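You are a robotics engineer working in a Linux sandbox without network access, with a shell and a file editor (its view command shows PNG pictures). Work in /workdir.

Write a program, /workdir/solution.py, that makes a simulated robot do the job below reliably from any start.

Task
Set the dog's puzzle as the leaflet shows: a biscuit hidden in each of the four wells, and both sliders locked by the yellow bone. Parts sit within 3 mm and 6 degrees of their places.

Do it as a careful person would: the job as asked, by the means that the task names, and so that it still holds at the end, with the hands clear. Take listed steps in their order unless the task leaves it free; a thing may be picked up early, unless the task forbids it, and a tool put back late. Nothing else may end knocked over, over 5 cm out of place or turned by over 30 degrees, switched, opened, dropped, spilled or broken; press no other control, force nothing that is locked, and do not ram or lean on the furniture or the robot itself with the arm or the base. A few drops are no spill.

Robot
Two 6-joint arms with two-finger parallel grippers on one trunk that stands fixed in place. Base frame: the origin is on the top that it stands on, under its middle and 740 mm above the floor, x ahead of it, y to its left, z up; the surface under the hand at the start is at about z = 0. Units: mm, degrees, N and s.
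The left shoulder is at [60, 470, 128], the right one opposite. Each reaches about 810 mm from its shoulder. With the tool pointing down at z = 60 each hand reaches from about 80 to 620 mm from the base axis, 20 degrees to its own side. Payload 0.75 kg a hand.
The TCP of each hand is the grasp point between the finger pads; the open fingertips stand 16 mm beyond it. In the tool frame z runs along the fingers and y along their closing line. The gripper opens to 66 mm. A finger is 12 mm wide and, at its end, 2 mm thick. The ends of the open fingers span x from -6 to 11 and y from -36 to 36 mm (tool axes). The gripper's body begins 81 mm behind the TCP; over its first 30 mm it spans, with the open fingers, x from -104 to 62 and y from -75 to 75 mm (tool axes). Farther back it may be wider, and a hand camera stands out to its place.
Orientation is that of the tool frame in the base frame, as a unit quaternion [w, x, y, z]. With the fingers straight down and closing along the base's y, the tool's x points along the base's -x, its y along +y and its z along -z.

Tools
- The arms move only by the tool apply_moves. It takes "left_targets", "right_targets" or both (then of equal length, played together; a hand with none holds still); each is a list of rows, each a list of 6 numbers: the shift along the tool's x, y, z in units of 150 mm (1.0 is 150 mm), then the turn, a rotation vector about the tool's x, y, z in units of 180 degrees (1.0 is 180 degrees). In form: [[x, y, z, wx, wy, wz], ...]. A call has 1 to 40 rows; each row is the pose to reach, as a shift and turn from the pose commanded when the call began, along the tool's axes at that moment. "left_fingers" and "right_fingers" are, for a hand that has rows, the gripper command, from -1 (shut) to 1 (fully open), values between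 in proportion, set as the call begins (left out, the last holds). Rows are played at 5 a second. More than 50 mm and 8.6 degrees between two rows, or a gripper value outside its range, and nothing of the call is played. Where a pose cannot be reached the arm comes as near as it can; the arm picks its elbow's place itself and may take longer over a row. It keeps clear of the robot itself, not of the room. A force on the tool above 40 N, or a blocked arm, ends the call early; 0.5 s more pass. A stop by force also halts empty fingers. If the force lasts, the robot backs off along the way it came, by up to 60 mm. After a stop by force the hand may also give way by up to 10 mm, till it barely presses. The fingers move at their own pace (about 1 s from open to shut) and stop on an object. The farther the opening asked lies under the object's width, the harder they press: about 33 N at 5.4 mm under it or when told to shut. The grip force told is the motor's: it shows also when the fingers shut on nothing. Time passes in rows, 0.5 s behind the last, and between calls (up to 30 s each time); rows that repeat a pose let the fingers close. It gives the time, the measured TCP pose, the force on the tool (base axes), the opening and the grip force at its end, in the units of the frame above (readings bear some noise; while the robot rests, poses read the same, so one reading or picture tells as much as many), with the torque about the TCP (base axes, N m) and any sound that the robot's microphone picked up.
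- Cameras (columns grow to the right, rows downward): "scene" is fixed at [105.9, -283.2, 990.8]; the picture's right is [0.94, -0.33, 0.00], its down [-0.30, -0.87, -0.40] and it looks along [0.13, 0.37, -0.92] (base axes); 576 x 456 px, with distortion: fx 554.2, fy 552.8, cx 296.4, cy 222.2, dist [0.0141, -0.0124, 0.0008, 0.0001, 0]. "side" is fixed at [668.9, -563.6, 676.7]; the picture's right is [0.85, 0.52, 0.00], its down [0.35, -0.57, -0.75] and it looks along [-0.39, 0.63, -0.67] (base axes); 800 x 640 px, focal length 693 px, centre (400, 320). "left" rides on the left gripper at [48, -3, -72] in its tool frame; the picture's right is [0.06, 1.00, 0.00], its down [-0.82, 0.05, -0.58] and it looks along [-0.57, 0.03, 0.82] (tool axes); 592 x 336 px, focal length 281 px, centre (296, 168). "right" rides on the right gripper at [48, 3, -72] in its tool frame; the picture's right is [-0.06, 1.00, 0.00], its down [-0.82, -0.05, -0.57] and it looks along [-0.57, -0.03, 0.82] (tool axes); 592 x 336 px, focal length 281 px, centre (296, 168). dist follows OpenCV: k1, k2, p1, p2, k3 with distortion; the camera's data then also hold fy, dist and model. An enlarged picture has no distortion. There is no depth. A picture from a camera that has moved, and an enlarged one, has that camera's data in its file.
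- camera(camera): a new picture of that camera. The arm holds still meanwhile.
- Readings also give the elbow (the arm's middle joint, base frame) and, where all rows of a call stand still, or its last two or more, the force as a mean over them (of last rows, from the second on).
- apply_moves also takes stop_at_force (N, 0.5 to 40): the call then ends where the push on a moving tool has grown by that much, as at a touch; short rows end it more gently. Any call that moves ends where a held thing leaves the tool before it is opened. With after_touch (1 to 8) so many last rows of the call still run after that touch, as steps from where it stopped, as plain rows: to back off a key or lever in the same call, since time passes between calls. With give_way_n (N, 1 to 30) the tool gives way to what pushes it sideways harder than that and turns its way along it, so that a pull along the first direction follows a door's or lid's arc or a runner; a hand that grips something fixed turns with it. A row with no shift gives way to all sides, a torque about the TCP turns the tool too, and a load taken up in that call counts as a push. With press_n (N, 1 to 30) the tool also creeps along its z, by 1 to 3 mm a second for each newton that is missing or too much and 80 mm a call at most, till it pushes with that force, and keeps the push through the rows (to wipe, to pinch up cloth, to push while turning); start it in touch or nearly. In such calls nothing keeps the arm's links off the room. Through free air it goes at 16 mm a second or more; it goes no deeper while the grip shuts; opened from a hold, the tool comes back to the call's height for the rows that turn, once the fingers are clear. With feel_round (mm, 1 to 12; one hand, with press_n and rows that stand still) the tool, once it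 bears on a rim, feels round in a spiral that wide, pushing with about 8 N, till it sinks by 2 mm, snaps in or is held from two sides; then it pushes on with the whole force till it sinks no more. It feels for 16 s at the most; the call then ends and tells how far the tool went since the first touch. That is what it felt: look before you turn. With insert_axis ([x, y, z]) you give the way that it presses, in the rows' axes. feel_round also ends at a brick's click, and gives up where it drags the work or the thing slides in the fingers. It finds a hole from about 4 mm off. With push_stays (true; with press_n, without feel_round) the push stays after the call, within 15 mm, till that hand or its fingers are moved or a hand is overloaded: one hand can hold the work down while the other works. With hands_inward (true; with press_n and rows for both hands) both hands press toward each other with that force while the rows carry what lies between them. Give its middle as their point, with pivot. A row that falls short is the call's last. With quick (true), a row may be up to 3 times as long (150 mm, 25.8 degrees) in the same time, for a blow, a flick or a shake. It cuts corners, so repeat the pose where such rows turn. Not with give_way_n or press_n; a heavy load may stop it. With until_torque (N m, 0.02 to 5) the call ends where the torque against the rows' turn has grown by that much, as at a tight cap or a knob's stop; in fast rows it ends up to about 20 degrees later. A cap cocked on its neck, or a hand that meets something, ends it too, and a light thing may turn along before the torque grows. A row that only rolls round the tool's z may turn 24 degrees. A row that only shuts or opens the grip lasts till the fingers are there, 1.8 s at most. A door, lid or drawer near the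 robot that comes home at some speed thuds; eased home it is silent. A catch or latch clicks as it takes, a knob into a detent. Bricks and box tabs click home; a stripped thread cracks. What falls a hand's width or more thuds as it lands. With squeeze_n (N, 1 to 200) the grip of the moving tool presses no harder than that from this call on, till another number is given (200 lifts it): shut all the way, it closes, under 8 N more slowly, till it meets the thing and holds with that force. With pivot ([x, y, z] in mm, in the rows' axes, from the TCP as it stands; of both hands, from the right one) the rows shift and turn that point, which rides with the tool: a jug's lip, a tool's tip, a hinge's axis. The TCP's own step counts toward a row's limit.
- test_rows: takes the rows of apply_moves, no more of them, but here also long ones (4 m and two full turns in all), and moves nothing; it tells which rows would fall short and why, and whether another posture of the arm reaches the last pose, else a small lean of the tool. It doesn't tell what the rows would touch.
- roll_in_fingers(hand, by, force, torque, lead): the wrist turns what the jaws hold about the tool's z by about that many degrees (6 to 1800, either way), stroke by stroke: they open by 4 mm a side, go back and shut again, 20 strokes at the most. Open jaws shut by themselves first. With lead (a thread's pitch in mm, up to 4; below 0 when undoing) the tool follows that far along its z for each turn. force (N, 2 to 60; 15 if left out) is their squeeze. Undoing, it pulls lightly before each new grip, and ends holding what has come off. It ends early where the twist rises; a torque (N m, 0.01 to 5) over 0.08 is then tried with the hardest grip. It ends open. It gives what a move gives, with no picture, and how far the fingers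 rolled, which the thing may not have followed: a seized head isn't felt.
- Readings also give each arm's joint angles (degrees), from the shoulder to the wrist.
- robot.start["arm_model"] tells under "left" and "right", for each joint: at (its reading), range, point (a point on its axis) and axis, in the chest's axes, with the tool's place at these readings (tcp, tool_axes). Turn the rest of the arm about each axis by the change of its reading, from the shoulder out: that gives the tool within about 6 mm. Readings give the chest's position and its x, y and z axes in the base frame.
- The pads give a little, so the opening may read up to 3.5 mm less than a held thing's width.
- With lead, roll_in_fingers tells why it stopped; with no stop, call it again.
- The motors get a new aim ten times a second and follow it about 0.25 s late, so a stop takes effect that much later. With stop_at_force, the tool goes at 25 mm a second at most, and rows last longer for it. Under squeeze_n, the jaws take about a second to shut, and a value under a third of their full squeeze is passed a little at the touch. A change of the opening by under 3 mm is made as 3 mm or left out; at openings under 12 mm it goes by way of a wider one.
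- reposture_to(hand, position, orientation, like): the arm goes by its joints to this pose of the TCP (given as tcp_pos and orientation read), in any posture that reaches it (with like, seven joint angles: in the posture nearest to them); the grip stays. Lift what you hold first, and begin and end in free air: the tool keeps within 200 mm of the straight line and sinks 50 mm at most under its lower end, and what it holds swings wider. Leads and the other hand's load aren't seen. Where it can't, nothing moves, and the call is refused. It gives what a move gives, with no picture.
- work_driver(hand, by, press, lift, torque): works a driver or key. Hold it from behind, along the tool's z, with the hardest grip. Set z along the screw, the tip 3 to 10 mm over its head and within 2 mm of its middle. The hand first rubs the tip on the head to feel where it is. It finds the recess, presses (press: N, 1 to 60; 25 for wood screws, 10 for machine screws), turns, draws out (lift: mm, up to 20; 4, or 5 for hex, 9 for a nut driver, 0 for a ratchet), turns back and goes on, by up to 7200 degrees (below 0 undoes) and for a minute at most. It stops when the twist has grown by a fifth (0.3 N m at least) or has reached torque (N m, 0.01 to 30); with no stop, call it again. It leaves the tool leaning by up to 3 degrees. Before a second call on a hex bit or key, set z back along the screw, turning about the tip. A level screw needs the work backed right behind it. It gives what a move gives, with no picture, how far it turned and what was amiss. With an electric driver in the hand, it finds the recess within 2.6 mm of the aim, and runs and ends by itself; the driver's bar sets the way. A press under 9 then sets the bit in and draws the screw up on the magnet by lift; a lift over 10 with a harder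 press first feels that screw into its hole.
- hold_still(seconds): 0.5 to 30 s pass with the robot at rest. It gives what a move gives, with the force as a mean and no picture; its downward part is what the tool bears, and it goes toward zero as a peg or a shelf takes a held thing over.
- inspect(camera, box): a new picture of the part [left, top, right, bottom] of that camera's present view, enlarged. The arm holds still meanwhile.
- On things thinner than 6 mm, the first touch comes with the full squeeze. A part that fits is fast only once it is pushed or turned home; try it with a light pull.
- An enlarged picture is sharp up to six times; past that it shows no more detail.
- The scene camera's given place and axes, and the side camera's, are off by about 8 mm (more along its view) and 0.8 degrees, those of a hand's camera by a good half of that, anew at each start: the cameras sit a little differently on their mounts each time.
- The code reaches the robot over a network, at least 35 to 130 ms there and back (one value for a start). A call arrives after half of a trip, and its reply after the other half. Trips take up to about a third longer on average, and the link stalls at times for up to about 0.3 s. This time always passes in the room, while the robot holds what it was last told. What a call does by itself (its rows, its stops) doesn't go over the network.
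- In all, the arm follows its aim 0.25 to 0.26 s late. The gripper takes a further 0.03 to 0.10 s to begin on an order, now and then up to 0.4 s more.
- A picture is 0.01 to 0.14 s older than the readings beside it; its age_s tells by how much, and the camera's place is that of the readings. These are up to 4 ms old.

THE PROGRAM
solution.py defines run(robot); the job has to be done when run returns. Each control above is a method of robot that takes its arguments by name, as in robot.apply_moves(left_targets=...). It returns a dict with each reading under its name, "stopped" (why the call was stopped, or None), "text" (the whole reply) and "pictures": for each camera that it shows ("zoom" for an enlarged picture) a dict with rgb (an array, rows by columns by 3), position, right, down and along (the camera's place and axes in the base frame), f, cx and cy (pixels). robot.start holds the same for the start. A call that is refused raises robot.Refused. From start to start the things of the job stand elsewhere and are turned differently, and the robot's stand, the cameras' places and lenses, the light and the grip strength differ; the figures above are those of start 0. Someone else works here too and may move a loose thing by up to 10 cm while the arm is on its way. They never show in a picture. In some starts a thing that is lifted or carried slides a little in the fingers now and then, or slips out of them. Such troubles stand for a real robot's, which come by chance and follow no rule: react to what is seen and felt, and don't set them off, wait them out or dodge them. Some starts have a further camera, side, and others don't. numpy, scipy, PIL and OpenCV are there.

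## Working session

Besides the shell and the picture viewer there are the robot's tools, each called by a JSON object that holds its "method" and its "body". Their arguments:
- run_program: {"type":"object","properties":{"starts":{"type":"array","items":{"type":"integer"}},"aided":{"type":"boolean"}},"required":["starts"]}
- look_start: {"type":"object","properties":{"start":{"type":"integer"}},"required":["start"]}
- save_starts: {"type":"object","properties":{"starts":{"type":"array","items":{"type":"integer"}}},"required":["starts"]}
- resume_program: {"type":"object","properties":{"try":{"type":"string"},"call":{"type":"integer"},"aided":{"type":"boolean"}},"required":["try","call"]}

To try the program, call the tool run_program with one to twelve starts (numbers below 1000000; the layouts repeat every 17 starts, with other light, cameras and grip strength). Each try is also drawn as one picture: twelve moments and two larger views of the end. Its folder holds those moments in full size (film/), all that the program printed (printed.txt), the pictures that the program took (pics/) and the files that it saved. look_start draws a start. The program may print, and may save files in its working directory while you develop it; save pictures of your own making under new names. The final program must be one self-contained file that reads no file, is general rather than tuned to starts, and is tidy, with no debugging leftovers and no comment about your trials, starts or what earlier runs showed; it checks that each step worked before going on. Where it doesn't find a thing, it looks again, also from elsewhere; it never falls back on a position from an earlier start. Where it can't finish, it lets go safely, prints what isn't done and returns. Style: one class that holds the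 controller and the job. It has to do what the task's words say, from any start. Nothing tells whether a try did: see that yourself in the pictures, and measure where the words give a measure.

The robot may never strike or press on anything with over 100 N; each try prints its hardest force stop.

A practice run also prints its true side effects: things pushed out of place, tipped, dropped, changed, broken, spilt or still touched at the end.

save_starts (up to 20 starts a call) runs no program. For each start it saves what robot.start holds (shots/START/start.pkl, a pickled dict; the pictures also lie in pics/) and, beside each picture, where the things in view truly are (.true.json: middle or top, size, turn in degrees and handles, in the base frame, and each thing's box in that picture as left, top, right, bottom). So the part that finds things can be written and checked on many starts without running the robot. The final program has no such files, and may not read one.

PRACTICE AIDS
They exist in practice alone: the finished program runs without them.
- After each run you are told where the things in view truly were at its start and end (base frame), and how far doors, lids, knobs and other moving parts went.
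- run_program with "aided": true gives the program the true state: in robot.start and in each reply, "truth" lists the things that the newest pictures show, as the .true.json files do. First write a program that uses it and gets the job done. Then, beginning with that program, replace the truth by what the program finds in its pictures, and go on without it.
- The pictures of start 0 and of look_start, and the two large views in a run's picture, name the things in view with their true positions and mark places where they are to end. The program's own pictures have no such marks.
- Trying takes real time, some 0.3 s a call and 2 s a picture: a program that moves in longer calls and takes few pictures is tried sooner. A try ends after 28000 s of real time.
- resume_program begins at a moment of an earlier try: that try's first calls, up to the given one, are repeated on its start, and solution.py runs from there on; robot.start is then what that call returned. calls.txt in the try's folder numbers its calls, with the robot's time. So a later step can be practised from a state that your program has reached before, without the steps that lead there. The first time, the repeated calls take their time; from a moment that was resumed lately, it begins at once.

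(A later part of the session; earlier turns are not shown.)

```bash
cd /workdir && cat dev/lib.py dev/ov.py dev/summ.py dev/t_bis.py dev/t_hold.py dev/t_insp.py; ls runs | tail -20; ls runs/011_start0 runs/011_start0/film; cat runs/011_start0/printed.txt | tail -30
```

```text
import sys,pickle,glob,json,time
sys.path.insert(0,'/workdir')
import build
open('/workdir/dev/built.py','w').write(build.source())
from built import *
from PIL import Image
np.set_printoptions(precision=2,suppress=True,linewidth=200,sign=' ',floatmode='fixed')
def dots(im,pix,col=(255,0,0),r=14):
    for p in pix:
        if abs(p).max()<3000: cv2.circle(im,(int(p[0]*16),int(p[1]*16)),r,col,-1,cv2.LINE_AA,4)
    return im
def sheet(ims,cols=3,out='/workdir/pics/m.png',scale=1):
    h=max(i.shape[0] for i in ims); w=max(i.shape[1] for i in ims)
    W=Image.new('RGB',(w*cols,h*((len(ims)+cols-1)//cols)))
    for j,i in enumerate(ims): W.paste(Image.fromarray(i),((j%cols)*w,(j//cols)*h))
    if scale!=1: W=W.resize((int(W.width*scale),int(W.height*scale)),Image.LANCZOS)
    W.save(out)
def show(d): return np.r_[d[:3],d[3:]/DEG]
def truth(i):
    T={}
    for f in glob.glob(f'/workdir/shots/{i}/pics/*.true.json'):
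        for t in json.load(open(f))['things']: T[t['name'],tuple(t['centre'])]=t
    return list(T.values())
from lib import *
KIND={k.name:k for k in KINDS}
def load(run):
    d=f'/workdir/runs/{run}'; L=pickle.load(open(d+'/looks.pkl','rb'))
    files=sorted(glob.glob(d+'/pics/*_left.png')+glob.glob(d+'/pics/*_right.png'))
    out={}
    calls=[l.split() for l in open(d+'/calls.txt')]
    allp=sorted(f for f in glob.glob(d+'/pics/*.png') if not f.split('/')[-1].startswith('000'))
    cams=[int(c[0]) for c in calls if c[-1]=='camera']
    m=dict(zip(cams,allp))
    for l in L:
        l['file']=m[l['call']]; out[l['call']]=l
    return out,m
def pic_of(f):
    j=json.load(open(f[:-4]+'.json')); j['rgb']=np.array(Image.open(f).convert('RGB')); return j
def view_at(l):
    j=pic_of(l['file']); v=view_of(j,l['table'],l['frame']); v.hidden=silhouette(v,l['tool'],[finger_solid(l['opening'],s) for s in (1,-1)]); return v,j['rgb']
def draw(l):
    v,im=view_at(l); im=im.copy()
    if l['board'] is not None: dots(im,project(v,l['board'],BOARD_EDGES[in_sight(v,l['board'],BOARD_EDGES[:,:3]),:3]),(255,0,255),10)
    things=[(n,p,(0,255,255)) for n,p in l['loose']]+[(n,l['board']@p,(0,0,0)) for n,p in l['placed']]
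    if l['held']: things.append((l['held'][0],l['tool']@l['held'][1],(255,255,255)))
    for n,p,c in things:
        if transform(inverse(v.frame),p[:3,3])[2]>30: dots(im,solid_outline(v,p,KIND[n].solids)[1],c,11)
    cv2.putText(im,str(l['call']),(5,20),0,0.6,(255,0,0),2)
    return im
if __name__=='__main__':
    ims=[]
    for a in sys.argv[1:]:
        if 'start' in a: L,m=load(a)
        else: ims.append(draw(L[int(a)]))
    sheet(ims,3,scale=0.85 if len(ims)>2 else 1)
import sys,glob,re
for d in sorted(glob.glob(f'/workdir/runs/{sys.argv[1]}_start*'),key=lambda d:int(d.split('start')[-1])):
    if len(sys.argv)>2 and d.split('start')[-1] not in sys.argv[2:]: continue
    L=open(d+'/trace.txt').read().splitlines(); print('==',d.split('/')[-1],L[-1])
    for l in L:
        keep=any(k in l for k in ('SETBACK','STOPPED','FINAL','RELAY','NOTE'))
        if 'grip change' in l:
            v=[float(x) for x in re.search(r'\[(.*)\]',l).group(1).split()]
            keep=max(map(abs,v[:3]))>1.8 or max(map(abs,v[3:]))>3
        if 'PLAN' in l: cur=l.split('PLAN')[1][:28]
        if keep: print(l[:260],'<'+cur+'>' if 'FINAL' not in l and 'cur' in dir() else '')
from ov import *
import built
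TOP=oval_edge((0,0,15.0),12.2,12.2,40,-1)
def fit_top(v,b,well):
    def outline(frame):
        e=TOP[in_sight(v,b,transform(inverse(b)@frame,TOP[:,:3]))]
        return edge_outline(v,frame,e)
    return max((fit_edges(v,v.rgb,outline,b@well@pose(s),spread_of(2.5,.2,.2,.1),(3,2,2),0.05,grown(v.hidden,3)) for s in [0*X,*turned(((2.2,0),),count=6)]),key=lambda f:f.count)
ims=[];neg=[];pos=[]
for run in sys.argv[1:]:
    L,m=load(run)
    for line in open(f'/workdir/runs/{run}/trace.txt'):
        if 'INSPECT bis' not in line: continue
        c=int(line.split()[0]); l=L[c]; n,p=l['placed'][-1]
        v,im=view_at(l)
        b=fit_board(v,levelled(l['board']),spread_of(8,1,.3,4),(20,14,9,6,4,2,2)).pose
        full=[tuple(q[:2,3]) for _,q in l['placed']]
        for w in WELLS:
            f=fit_top(v,b,pose((*w,9))); d=difference(b@pose((*w,9)),f.pose)
            pts=turned(((7,15.3),(3,15.3)),count=8); ok=in_sight(v,b,transform(inverse(b)@f.pose,pts)); px=project(v,f.pose,pts)[ok]
            if len(px): px=px[sample(grown(v.hidden,3),px,1)==0]
            ring=project(v,b,grid((-20,20),(0,10,75),(37,))); cream=np.median(sample(v.value,ring))
            st=[np.median(sample(a,px)) for a in (v.hue,v.value/cream)] if len(px)>2 else [0,0]
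            (pos if tuple(w) in full else neg).append([f.share,f.count,np.hypot(*d[:2]),*st,len(px)])
            if tuple(w)==full[-1]:
                prev=max(k for k in L if k<c and L[k]['held']); lp=L[prev]
                print(run[-6:],c,'share %.2f n %d'%(f.share,f.count),d[:2],line.split('true')[1].split(']')[0],'tool x in board',(inverse(b)@lp['tool'])[:2,0],'lean %.0f'%(180-tilt(lp['tool'])/DEG))
pos=np.array(pos);neg=np.array(neg)
print('full'); print(np.percentile(pos[pos[:,5]>2],[0,5,25,50,95],axis=0)); print('empty'); print(np.percentile(neg[neg[:,5]>2],[5,50,75,95,100],axis=0))
from ov import *
R=[]
for run in sys.argv[1:]:
    L,m=load(run); prev=None
    for c,l in L.items():
        if not l['held']: prev=None; continue
        if l['held'][0]!='biscuit': continue
        if prev is None: prev=l['held'][1]
        v,im=view_at(l); row=[]
        for sh in ((0,0,0),(2,0,0),(-2,0,0),(4,0,0),(-4,0,0),(0,0,3),(0,0,6)):
            def outline(fr):
                p,px,n,pol=solid_outline(v,fr,BISCUIT.solids); return p,px,n,pol*0
            f=fit_edges(v,v.rgb,outline,l['tool']@pose(sh)@prev,spread_of(.15,.15,.2,.01),(2,2),0.04,grown(v.hidden,3)); row.append(f.share)
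        R.append(row)
print(np.percentile(R,[0,5,25,50,75,95,100],axis=0),len(R))
from ov import *
import re,built
ims=[]
for run in sys.argv[2:]:
    L,m=load(run)
    for line in open(f'/workdir/runs/{run}/trace.txt'):
        if 'INSPECT' not in line: continue
        c=int(line.split()[0]); l=L[c]; n,p=l['placed'][-1]; kind=KIND[n]
        if (sys.argv[1]=='b')!=(kind is BISCUIT): continue
        v,im=view_at(l); im=im.copy()
        hid=v.hidden.copy()
        for n2,p2 in l['placed']:
            if n2!='biscuit': v.hidden=v.hidden|grown(silhouette(v,l['board']@p2,KIND[n2].solids),1)
        b=fit_board(v,levelled(l['board']),spread_of(8,1,.3,4),(20,14,9,6,4,2,2)).pose; v.hidden=hid
        sp=np.array([5 if kind is SLIDER else 0.7,0.7,0.3,0.3*DEG,0.3*DEG,1*DEG if kind.period else 1e-3])
        if kind is BISCUIT: sp=spread_of(2,.3,.3,.1)
        f=fit_part(v,kind,b@p,sp,4 if kind is SLIDER else 2.5,b)
        bad=[fit_part(v,kind,b@p@pose(s,t),sp,4 if kind is SLIDER else 2.5,b).share for s,t in (((0,2,-4),X*-.16),((0,-2,-4),X*.16),((2,0,-4),Y*.16),((-2,0,-4),Y*-.16))] if 0 else ''
        print(run[-6:],c,n,'share %.2f n %d match %.2f'%(f.share,f.count,f.match),show(difference(b@p,f.pose)),line.split('true')[1].strip(),bad)
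        o=solid_outline(v,f.pose,kind.solids); ok=in_sight(v,b,transform(inverse(b)@f.pose,o[0]))
        ctr=project(v,f.pose,Z*10).astype(int); big=cv2.resize(im,None,fx=2,fy=2,interpolation=cv2.INTER_CUBIC)
        dots(big,o[1][ok]*2+.5,(255,255,255),14); big=cv2.copyMakeBorder(big,200,200,200,200,0)
        r=70 if kind is BISCUIT else 150
        crop=big[ctr[1]*2+200-r:ctr[1]*2+200+r,ctr[0]*2+200-r:ctr[0]*2+200+r].copy(); cv2.putText(crop,f'{c} {f.share:.2f}',(3,15),0,.5,(255,0,0),1); ims.append(crop)
sheet(ims,10 if sys.argv[1]=='b' else 5)
005_start15
005_start3
005_start5
005_start8
006_start12
007_start12
008_start0
009_start0
009_start1
009_start2
010_start0
010_start1
010_start2
011_start0
012_start1
012_start2
012_start3
012_start4
012_start5
012_start6
runs/011_start0:
calls.txt
film
film.png
looks.pkl
pics
printed.txt
solution.py
trace.txt

runs/011_start0/film:
00_0s.png
01_23s.png
02_54s.png
03_83s.png
04_104s.png
05_132s.png
06_165s.png
07_210s.png
08_262s.png
09_342s.png
10_426s.png
11_503s.png
 333  503.0 END cpu 15
```

```bash
cd /workdir && python3 dev/summ.py 011 | head -120; ls start0 start0/pics
```

```text
== 011_start0  333  503.0 END cpu 15
 246  368.4     grip change [-0.4 -0.0 -4.3 -0.0 1.5 0.9] 11.9 < bone right [200 -128] -> [0>
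start0:
pics

start0/pics:
000_left.json
000_left.png
000_right.json
000_right.png
000_scene.json
000_scene.png
000_side.json
000_side.png
```

View /workdir/runs/011_start0/film.png

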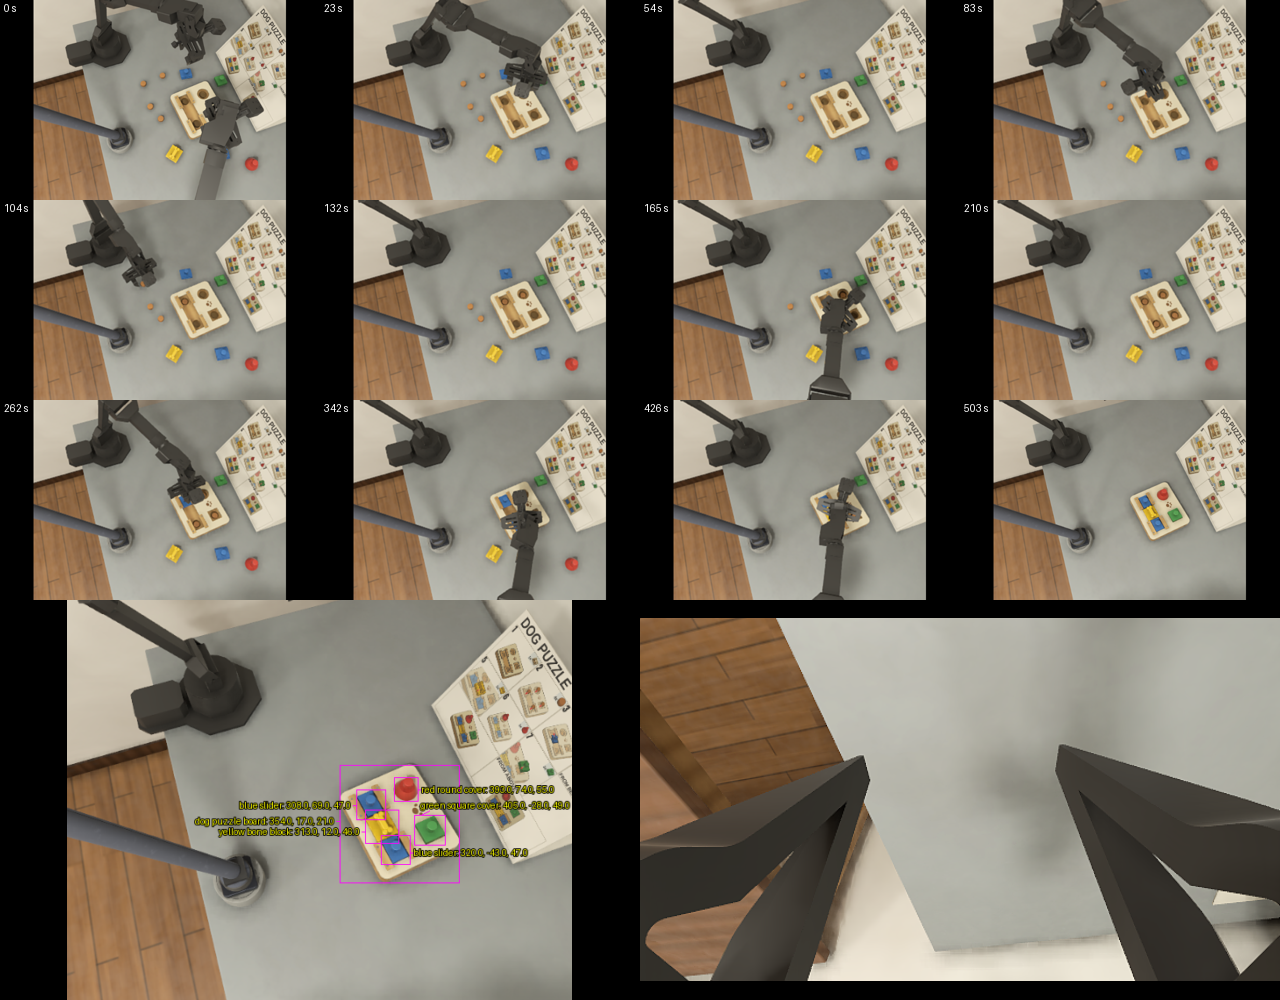

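```bash
cd /workdir && sed -n 215,330p runs/011_start0/trace.txt | cut -c1-170
```

```text
 204  307.0       boardfit share 0.93 n 291 [0.1 0.1 0.1 0.1 0.1 0.1]
 204  307.0     board True [0.0 -0.1 -0.2 -0.1 -0.0 -0.1]
 206  309.6     settle True 2 calls miss [-0.1 0.5 3.0] [1.2 -0.3 -0.1]
 207  309.6       fit slider share 0.99 n 106 match 0.95 seen 0.77 [-0.1 0.1 -0.2 0.2 0.1 0.1]
 207  309.6     grip change [-0.1 0.1 -0.2 0.2 0.1 0.1] 19.2
 207  309.6       boardfit share 0.96 n 301 [0.1 0.1 0.1 0.1 0.1 0.1]
 207  309.6     board True [-0.2 0.1 0.0 -0.1 0.0 -0.0]
 209  312.3     settle True 2 calls miss [-0.6 0.3 2.3] [0.9 -0.6 0.5]
 210  312.3       fit slider share 0.99 n 107 match 0.95 seen 0.78 [-0.0 0.0 -0.0 0.0 0.1 -0.0]
 210  312.3     grip change [-0.0 0.0 -0.0 0.0 0.1 -0.0] 19.2
 210  312.3       boardfit share 0.95 n 301 [0.1 0.1 0.1 0.1 0.1 0.1]
 210  312.3     board True [0.3 -0.1 -0.1 -0.1 -0.0 -0.0]
 211  314.5     stage at [-1.3 1.5 5.7] rot [6.4 0.4 -0.8] way [-0.0 -1.0 -0.0] lead [0.1 0.6 -1.0 0.3 -0.5 -0.0]
 212  315.7     stage at [-0.1 -1.6 3.6] rot [6.7 -0.1 -0.1] way [-0.0 -1.0 -0.0] lead [-0.2 -1.8 0.3 0.3 -0.7 -0.2]
 213  316.9     stage at [0.2 -1.3 3.6] rot [6.7 0.0 -0.5] way [-0.0 -1.0 -0.0] lead [-0.2 -1.6 0.3 0.2 -1.0 -0.7]
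 214  320.6     stage at [0.3 -1.2 0.6] rot [-0.3 0.1 -0.4] way [-0.0 -1.0 -0.0] lead [0.1 0.7 -0.9 -0.1 -0.2 0.0]
 216  322.8       glide 18 miss [0.6 -0.2 -0.7] stretch 0.85
 218  325.7       travel 20 miss [2.7 0.6 0.6] low 111 stretch 0.80
 219  325.7       boardfit share 0.98 n 480 [0.1 0.1 0.1 0.1 0.1 0.1]
 219  325.7     board True [-0.5 -0.4 -0.2 -0.2 -0.1 -0.1]
 219  325.7       fit slider share 0.93 n 96 match 0.76 seen 1.00 [-0.1 1.7 -2.3 1.2 -0.8 -1.5]
 219  325.7   INSPECT slider share 0.93 n 96 [-0.1 1.7 -2.3 1.2 -0.8 -1.5] true [0.7 -1.3 0.5] tilt 0 yaw -1
 220  328.8       travel 36 miss [-2.1 -1.6 1.0] low 85 stretch 0.75
 221  328.8       boardfit share 0.97 n 401 [0.1 0.1 0.1 0.1 0.1 0.1]
 221  328.8     board True [0.5 1.2 -0.2 -0.0 -0.1 -0.2]
 223  333.7       travel 14 miss [-0.2 -0.4 -0.9] low 76 stretch 0.83
 223  333.7     settle True 0 calls miss [-0.2 -0.4 1.1] [-0.2 0.2 0.2]
 224  335.5       glide 7 miss [-0.8 0.0 0.1] stretch 0.82
 224  335.5     settle True 0 calls miss [-0.8 0.0 0.1] [0.3 0.2 -0.0]
 225  339.3       glide 6 miss [1.0 3.6 3.2] stretch 0.74
 226  340.6     settle True 1 calls miss [0.6 1.4 3.8] [0.3 -0.7 0.4]
 227  341.8       glide 7 miss [0.2 -2.8 -2.5] stretch 0.75
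 228  343.0       glide 18 miss [0.1 1.2 -0.1] stretch 0.75
 230  347.1       travel 20 miss [1.4 -2.4 3.3] low 105 stretch 0.67
 231  347.1       boardfit share 0.97 n 523 [0.2 0.1 0.1 0.1 0.1 0.1]
 231  347.1     board True [2.1 -1.5 0.1 -0.1 -0.0 0.6]
 231  347.1       fit slider share 0.86 n 106 match 0.64 seen 1.00 [2.0 -0.6 1.5 0.8 -1.8 -0.5]
 231  347.1   INSPECT slider share 0.86 n 106 [2.0 -0.6 1.5 0.8 -1.8 -0.5] true [0.5 -1.1 0.5] tilt 0 yaw 0
 231  347.1 PLAN bone right [200 -128] -> [0 -40]  yaw 0 lean 20 cost 3.6
 233  352.1       travel 36 miss [-2.4 2.6 5.8] low 86 stretch 0.51
 235  354.4       travel 16 miss [0.1 -0.0 0.5] low 47 stretch 0.56
 236  354.4       fit bone share 1.00 n 126 match 0.99 seen 0.94 [-0.7 -0.1 -0.1 -0.1 0.2 0.0]
 237  355.8     settle True 0 calls miss [1.2 1.2 0.2] [0.1 0.1 -0.8]
 238  357.6       glide 7 miss [-1.1 -2.3 -1.3] stretch 0.55
 239  357.6       fit bone share 0.99 n 136 match 0.99 seen 0.92 [0.3 -0.2 -0.3 0.1 0.1 0.1]
 240  359.0     settle True 1 calls miss [-1.1 -0.1 -1.2] [0.1 0.1 -0.4]
 243  361.1       fit bone share 1.00 n 118 match 0.99 seen 0.80 [0.6 -0.1 -0.0 -0.0 -0.1 0.2]
 243  361.1   picked span 11.9 grip err [0.7 -0.5 1.6 -0.1 -0.2 0.0]
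 244  363.3       glide 18 miss [-0.5 -1.3 -0.6] stretch 0.59
 245  368.4       travel 28 miss [3.7 -1.0 -7.0] low 88 stretch 0.83
 246  368.4       fit bone share 0.11 n 13 match 0.89 seen 0.80 [-0.1 -0.2 -0.2 -0.1 -0.1 0.2]
 246  368.4       fit bone share 0.93 n 115 match 0.97 seen 0.83 [-0.4 -0.0 -4.3 -0.0 1.5 0.9]
 246  368.4     grip change [-0.4 -0.0 -4.3 -0.0 1.5 0.9] 11.9
 246  368.4       boardfit share 0.99 n 263 [0.1 0.1 0.1 0.1 0.1 0.1]
 246  368.4     board True [-0.9 0.2 -0.1 -0.1 0.0 0.1]
 247  371.0       travel 14 miss [-0.8 -0.8 -0.6] low 53 stretch 0.81
 248  372.2       glide 10 miss [-1.4 0.5 -0.4] stretch 0.81
 248  372.2     settle True 1 calls miss [-1.3 0.5 -0.4] [-0.1 -0.1 0.2]
 249  372.2       fit bone share 0.98 n 121 match 0.97 seen 0.83 [0.1 0.0 0.0 0.1 0.2 -0.2]
 249  372.2     grip change [0.1 0.0 0.0 0.1 0.2 -0.2] 11.9
 249  372.2       boardfit share 0.98 n 239 [0.1 0.1 0.1 0.1 0.1 0.1]
 249  372.2     board True [0.5 0.5 0.3 -0.1 -0.1 -0.2]
 250  373.8     stage at [-1.1 4.6 7.7] rot [5.0 4.4 0.2] way [1.0 -1.0 0.0] lead [0.2 0.2 0.0 -0.2 -0.8 0.5]
 251  375.2     stage at [0.0 3.8 7.6] rot [5.4 4.9 1.1] way [1.0 -1.0 0.0] lead [0.5 -1.3 0.5 0.1 -0.5 -0.5]
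 252  376.5     stage at [-0.2 4.1 7.7] rot [5.5 5.0 0.1] way [1.0 -1.0 0.0] lead [0.5 -0.7 0.3 -0.3 -0.4 -0.4]
 253  377.9     stage at [0.6 3.3 7.5] rot [6.2 5.5 0.1] way [1.0 -1.0 0.0] lead [-0.3 -0.8 0.4 -0.2 0.2 -0.8]
 254  379.3     stage at [0.8 3.2 7.4] rot [6.3 5.4 0.1] way [1.0 -1.0 0.0] lead [-0.2 0.8 0.4 -0.6 0.6 -0.7]
 255  383.7     stage at [0.7 3.1 6.4] rot [1.6 0.4 0.1] way [1.0 -1.0 0.0] lead [0.4 1.4 -0.9 0.3 0.5 -0.6]
 256  385.0       glide 18 miss [3.5 -4.2 -12.3] stretch 0.85
 257  386.2       glide 18 miss [-0.0 -0.4 -4.5] stretch 0.86
 258  388.2       travel 14 miss [-0.8 2.0 -0.1] low 54 stretch 0.81
 259  389.4       glide 10 miss [1.4 -1.9 2.4] stretch 0.81
 259  389.4     settle True 1 calls miss [1.3 -1.9 2.4] [0.1 0.1 0.1]
 260  389.4       fit bone share 1.00 n 123 match 0.96 seen 0.83 [0.2 -0.3 -0.1 -0.1 -0.0 0.4]
 260  389.4     grip change [0.2 -0.3 -0.1 -0.1 -0.0 0.4] 11.9
 260  389.4       boardfit share 0.99 n 272 [0.1 0.0 0.1 0.1 0.1 0.1]
 260  389.4     board True [0.8 -1.0 -0.1 -0.1 -0.1 -0.0]
 262  392.1     settle True 2 calls miss [-0.2 -0.7 -1.4] [-0.1 -0.0 0.4]
 263  392.1       fit bone share 0.98 n 120 match 0.97 seen 0.83 [-0.1 0.1 0.1 -0.2 0.3 -0.1]
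 263  392.1     grip change [-0.1 0.1 0.1 -0.2 0.3 -0.1] 11.9
 263  392.1       boardfit share 1.00 n 245 [0.1 0.1 0.1 0.1 0.1 0.1]
 263  392.1     board True [0.2 0.1 -0.0 -0.0 -0.1 -0.0]
 264  393.7     stage at [-1.2 1.8 7.7] rot [4.6 4.0 0.5] way [1.0 -1.0 0.0] lead [-0.0 0.1 -0.2 -0.1 -1.1 0.1]
 265  395.1     stage at [0.1 -0.5 8.3] rot [4.7 4.6 0.2] way [1.0 -1.0 0.0] lead [0.6 -1.9 -0.1 0.1 -0.6 0.7]
 266  396.4     stage at [-0.1 -0.1 6.6] rot [4.8 4.6 0.2] way [1.0 -1.0 0.0] lead [0.5 0.4 -0.1 -0.1 -0.7 0.8]
 267  397.8     stage at [1.6 -0.8 6.3] rot [5.2 4.8 0.3] way [1.0 -1.0 0.0] lead [0.5 -1.9 0.4 -0.1 -0.8 0.2]
 268  399.1     stage at [1.2 -1.3 3.9] rot [5.0 4.9 0.2] way [1.0 -1.0 0.0] lead [0.5 0.3 0.1 0.2 -0.7 -0.1]
 269  403.1     stage at [2.0 -2.3 0.2] rot [0.2 -0.5 0.5] way [1.0 -1.0 0.0] lead [0.3 0.5 -1.2 -0.1 -0.1 0.0]
 271  405.4       glide 18 miss [0.5 0.7 1.9] stretch 0.84
 273  408.2       travel 20 miss [0.2 0.5 3.0] low 112 stretch 0.82
 274  408.2       boardfit share 0.99 n 373 [0.1 0.1 0.1 0.1 0.1 0.1]
 274  408.2     board True [1.3 -1.0 -0.2 -0.1 0.0 0.6]
 274  408.2       fit bone share 0.78 n 121 match 0.84 seen 1.00 [1.2 -0.0 1.0 1.4 -0.1 -0.0]
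 274  408.2   INSPECT bone share 0.78 n 121 [1.2 -0.0 1.0 1.4 -0.1 -0.0] true [-0.0 -1.3 0.0] tilt 0 yaw 0
 274  408.2 PLAN round cover right [482 -256] -> [-52 46]  yaw 30 lean 30 cost 7.8
 276  412.6       travel 36 miss [0.2 -0.1 7.7] low 87 stretch 0.57
 278  414.8       travel 16 miss [-0.8 -1.8 -1.3] low 64 stretch 0.65
 279  414.8       fit round cover share 0.98 n 113 match 0.99 seen 0.68 [-1.7 -1.1 0.6 0.1 -0.1 -0.0]
 280  416.2     settle True 0 calls miss [2.0 0.0 -2.6] [-0.1 0.2 0.1]
 281  418.0       glide 7 miss [-0.1 0.1 -0.0] stretch 0.63
 282  418.0       fit round cover share 0.99 n 167 match 0.99 seen 0.98 [0.4 -0.2 0.6 -0.0 0.1 -0.0]
 282  418.0     settle True 0 calls miss [-0.2 -0.2 -0.6] [0.2 -0.1 0.3]
 285  420.2       fit round cover share 0.98 n 122 match 0.99 seen 0.95 [0.2 -0.5 0.5 0.0 -0.1 -0.0]
 285  420.2   picked span 18.9 grip err [0.2 -0.5 0.9 -0.2 0.1 -0.4]
 286  422.4       glide 18 miss [-1.2 1.2 -1.4] stretch 0.67
 287  426.5       travel 28 miss [-1.8 3.2 -1.8] low 87 stretch 0.79
 288  426.5       fit round cover share 0.94 n 120 match 0.97 seen 0.95 [0.3 0.2 -0.4 -0.0 0.4 0.0]
 288  426.5     grip change [0.3 0.2 -0.4 -0.0 0.4 0.0] 18.9
 288  426.5       boardfit share 0.97 n 212 [0.1 0.2 0.1 0.1 0.1 0.1]
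 288  426.5     board True [0.9 -0.1 -0.1 -0.0 0.0 0.2]
 289  430.7       travel 14 miss [-1.3 -0.8 -2.4] low 47 stretch 0.88
 290  431.9     settle True 1 calls miss [0.1 -1.6 -1.3] [0.4 -0.3 -0.2]
 291  431.9       fit round cover share 0.87 n 110 match 0.97 seen 0.94 [-0.4 -0.4 0.3 -0.1 -0.4 0.0]
 291  431.9     grip change [-0.4 -0.4 0.3 -0.1 -0.4 0.0] 18.9
 291  431.9       boardfit share 1.00 n 62 [0.3 0.3 0.3 0.2 0.2 0.3]
 291  431.9     board True [0.4 0.1 -0.1 0.0 -0.1 -0.2]
```

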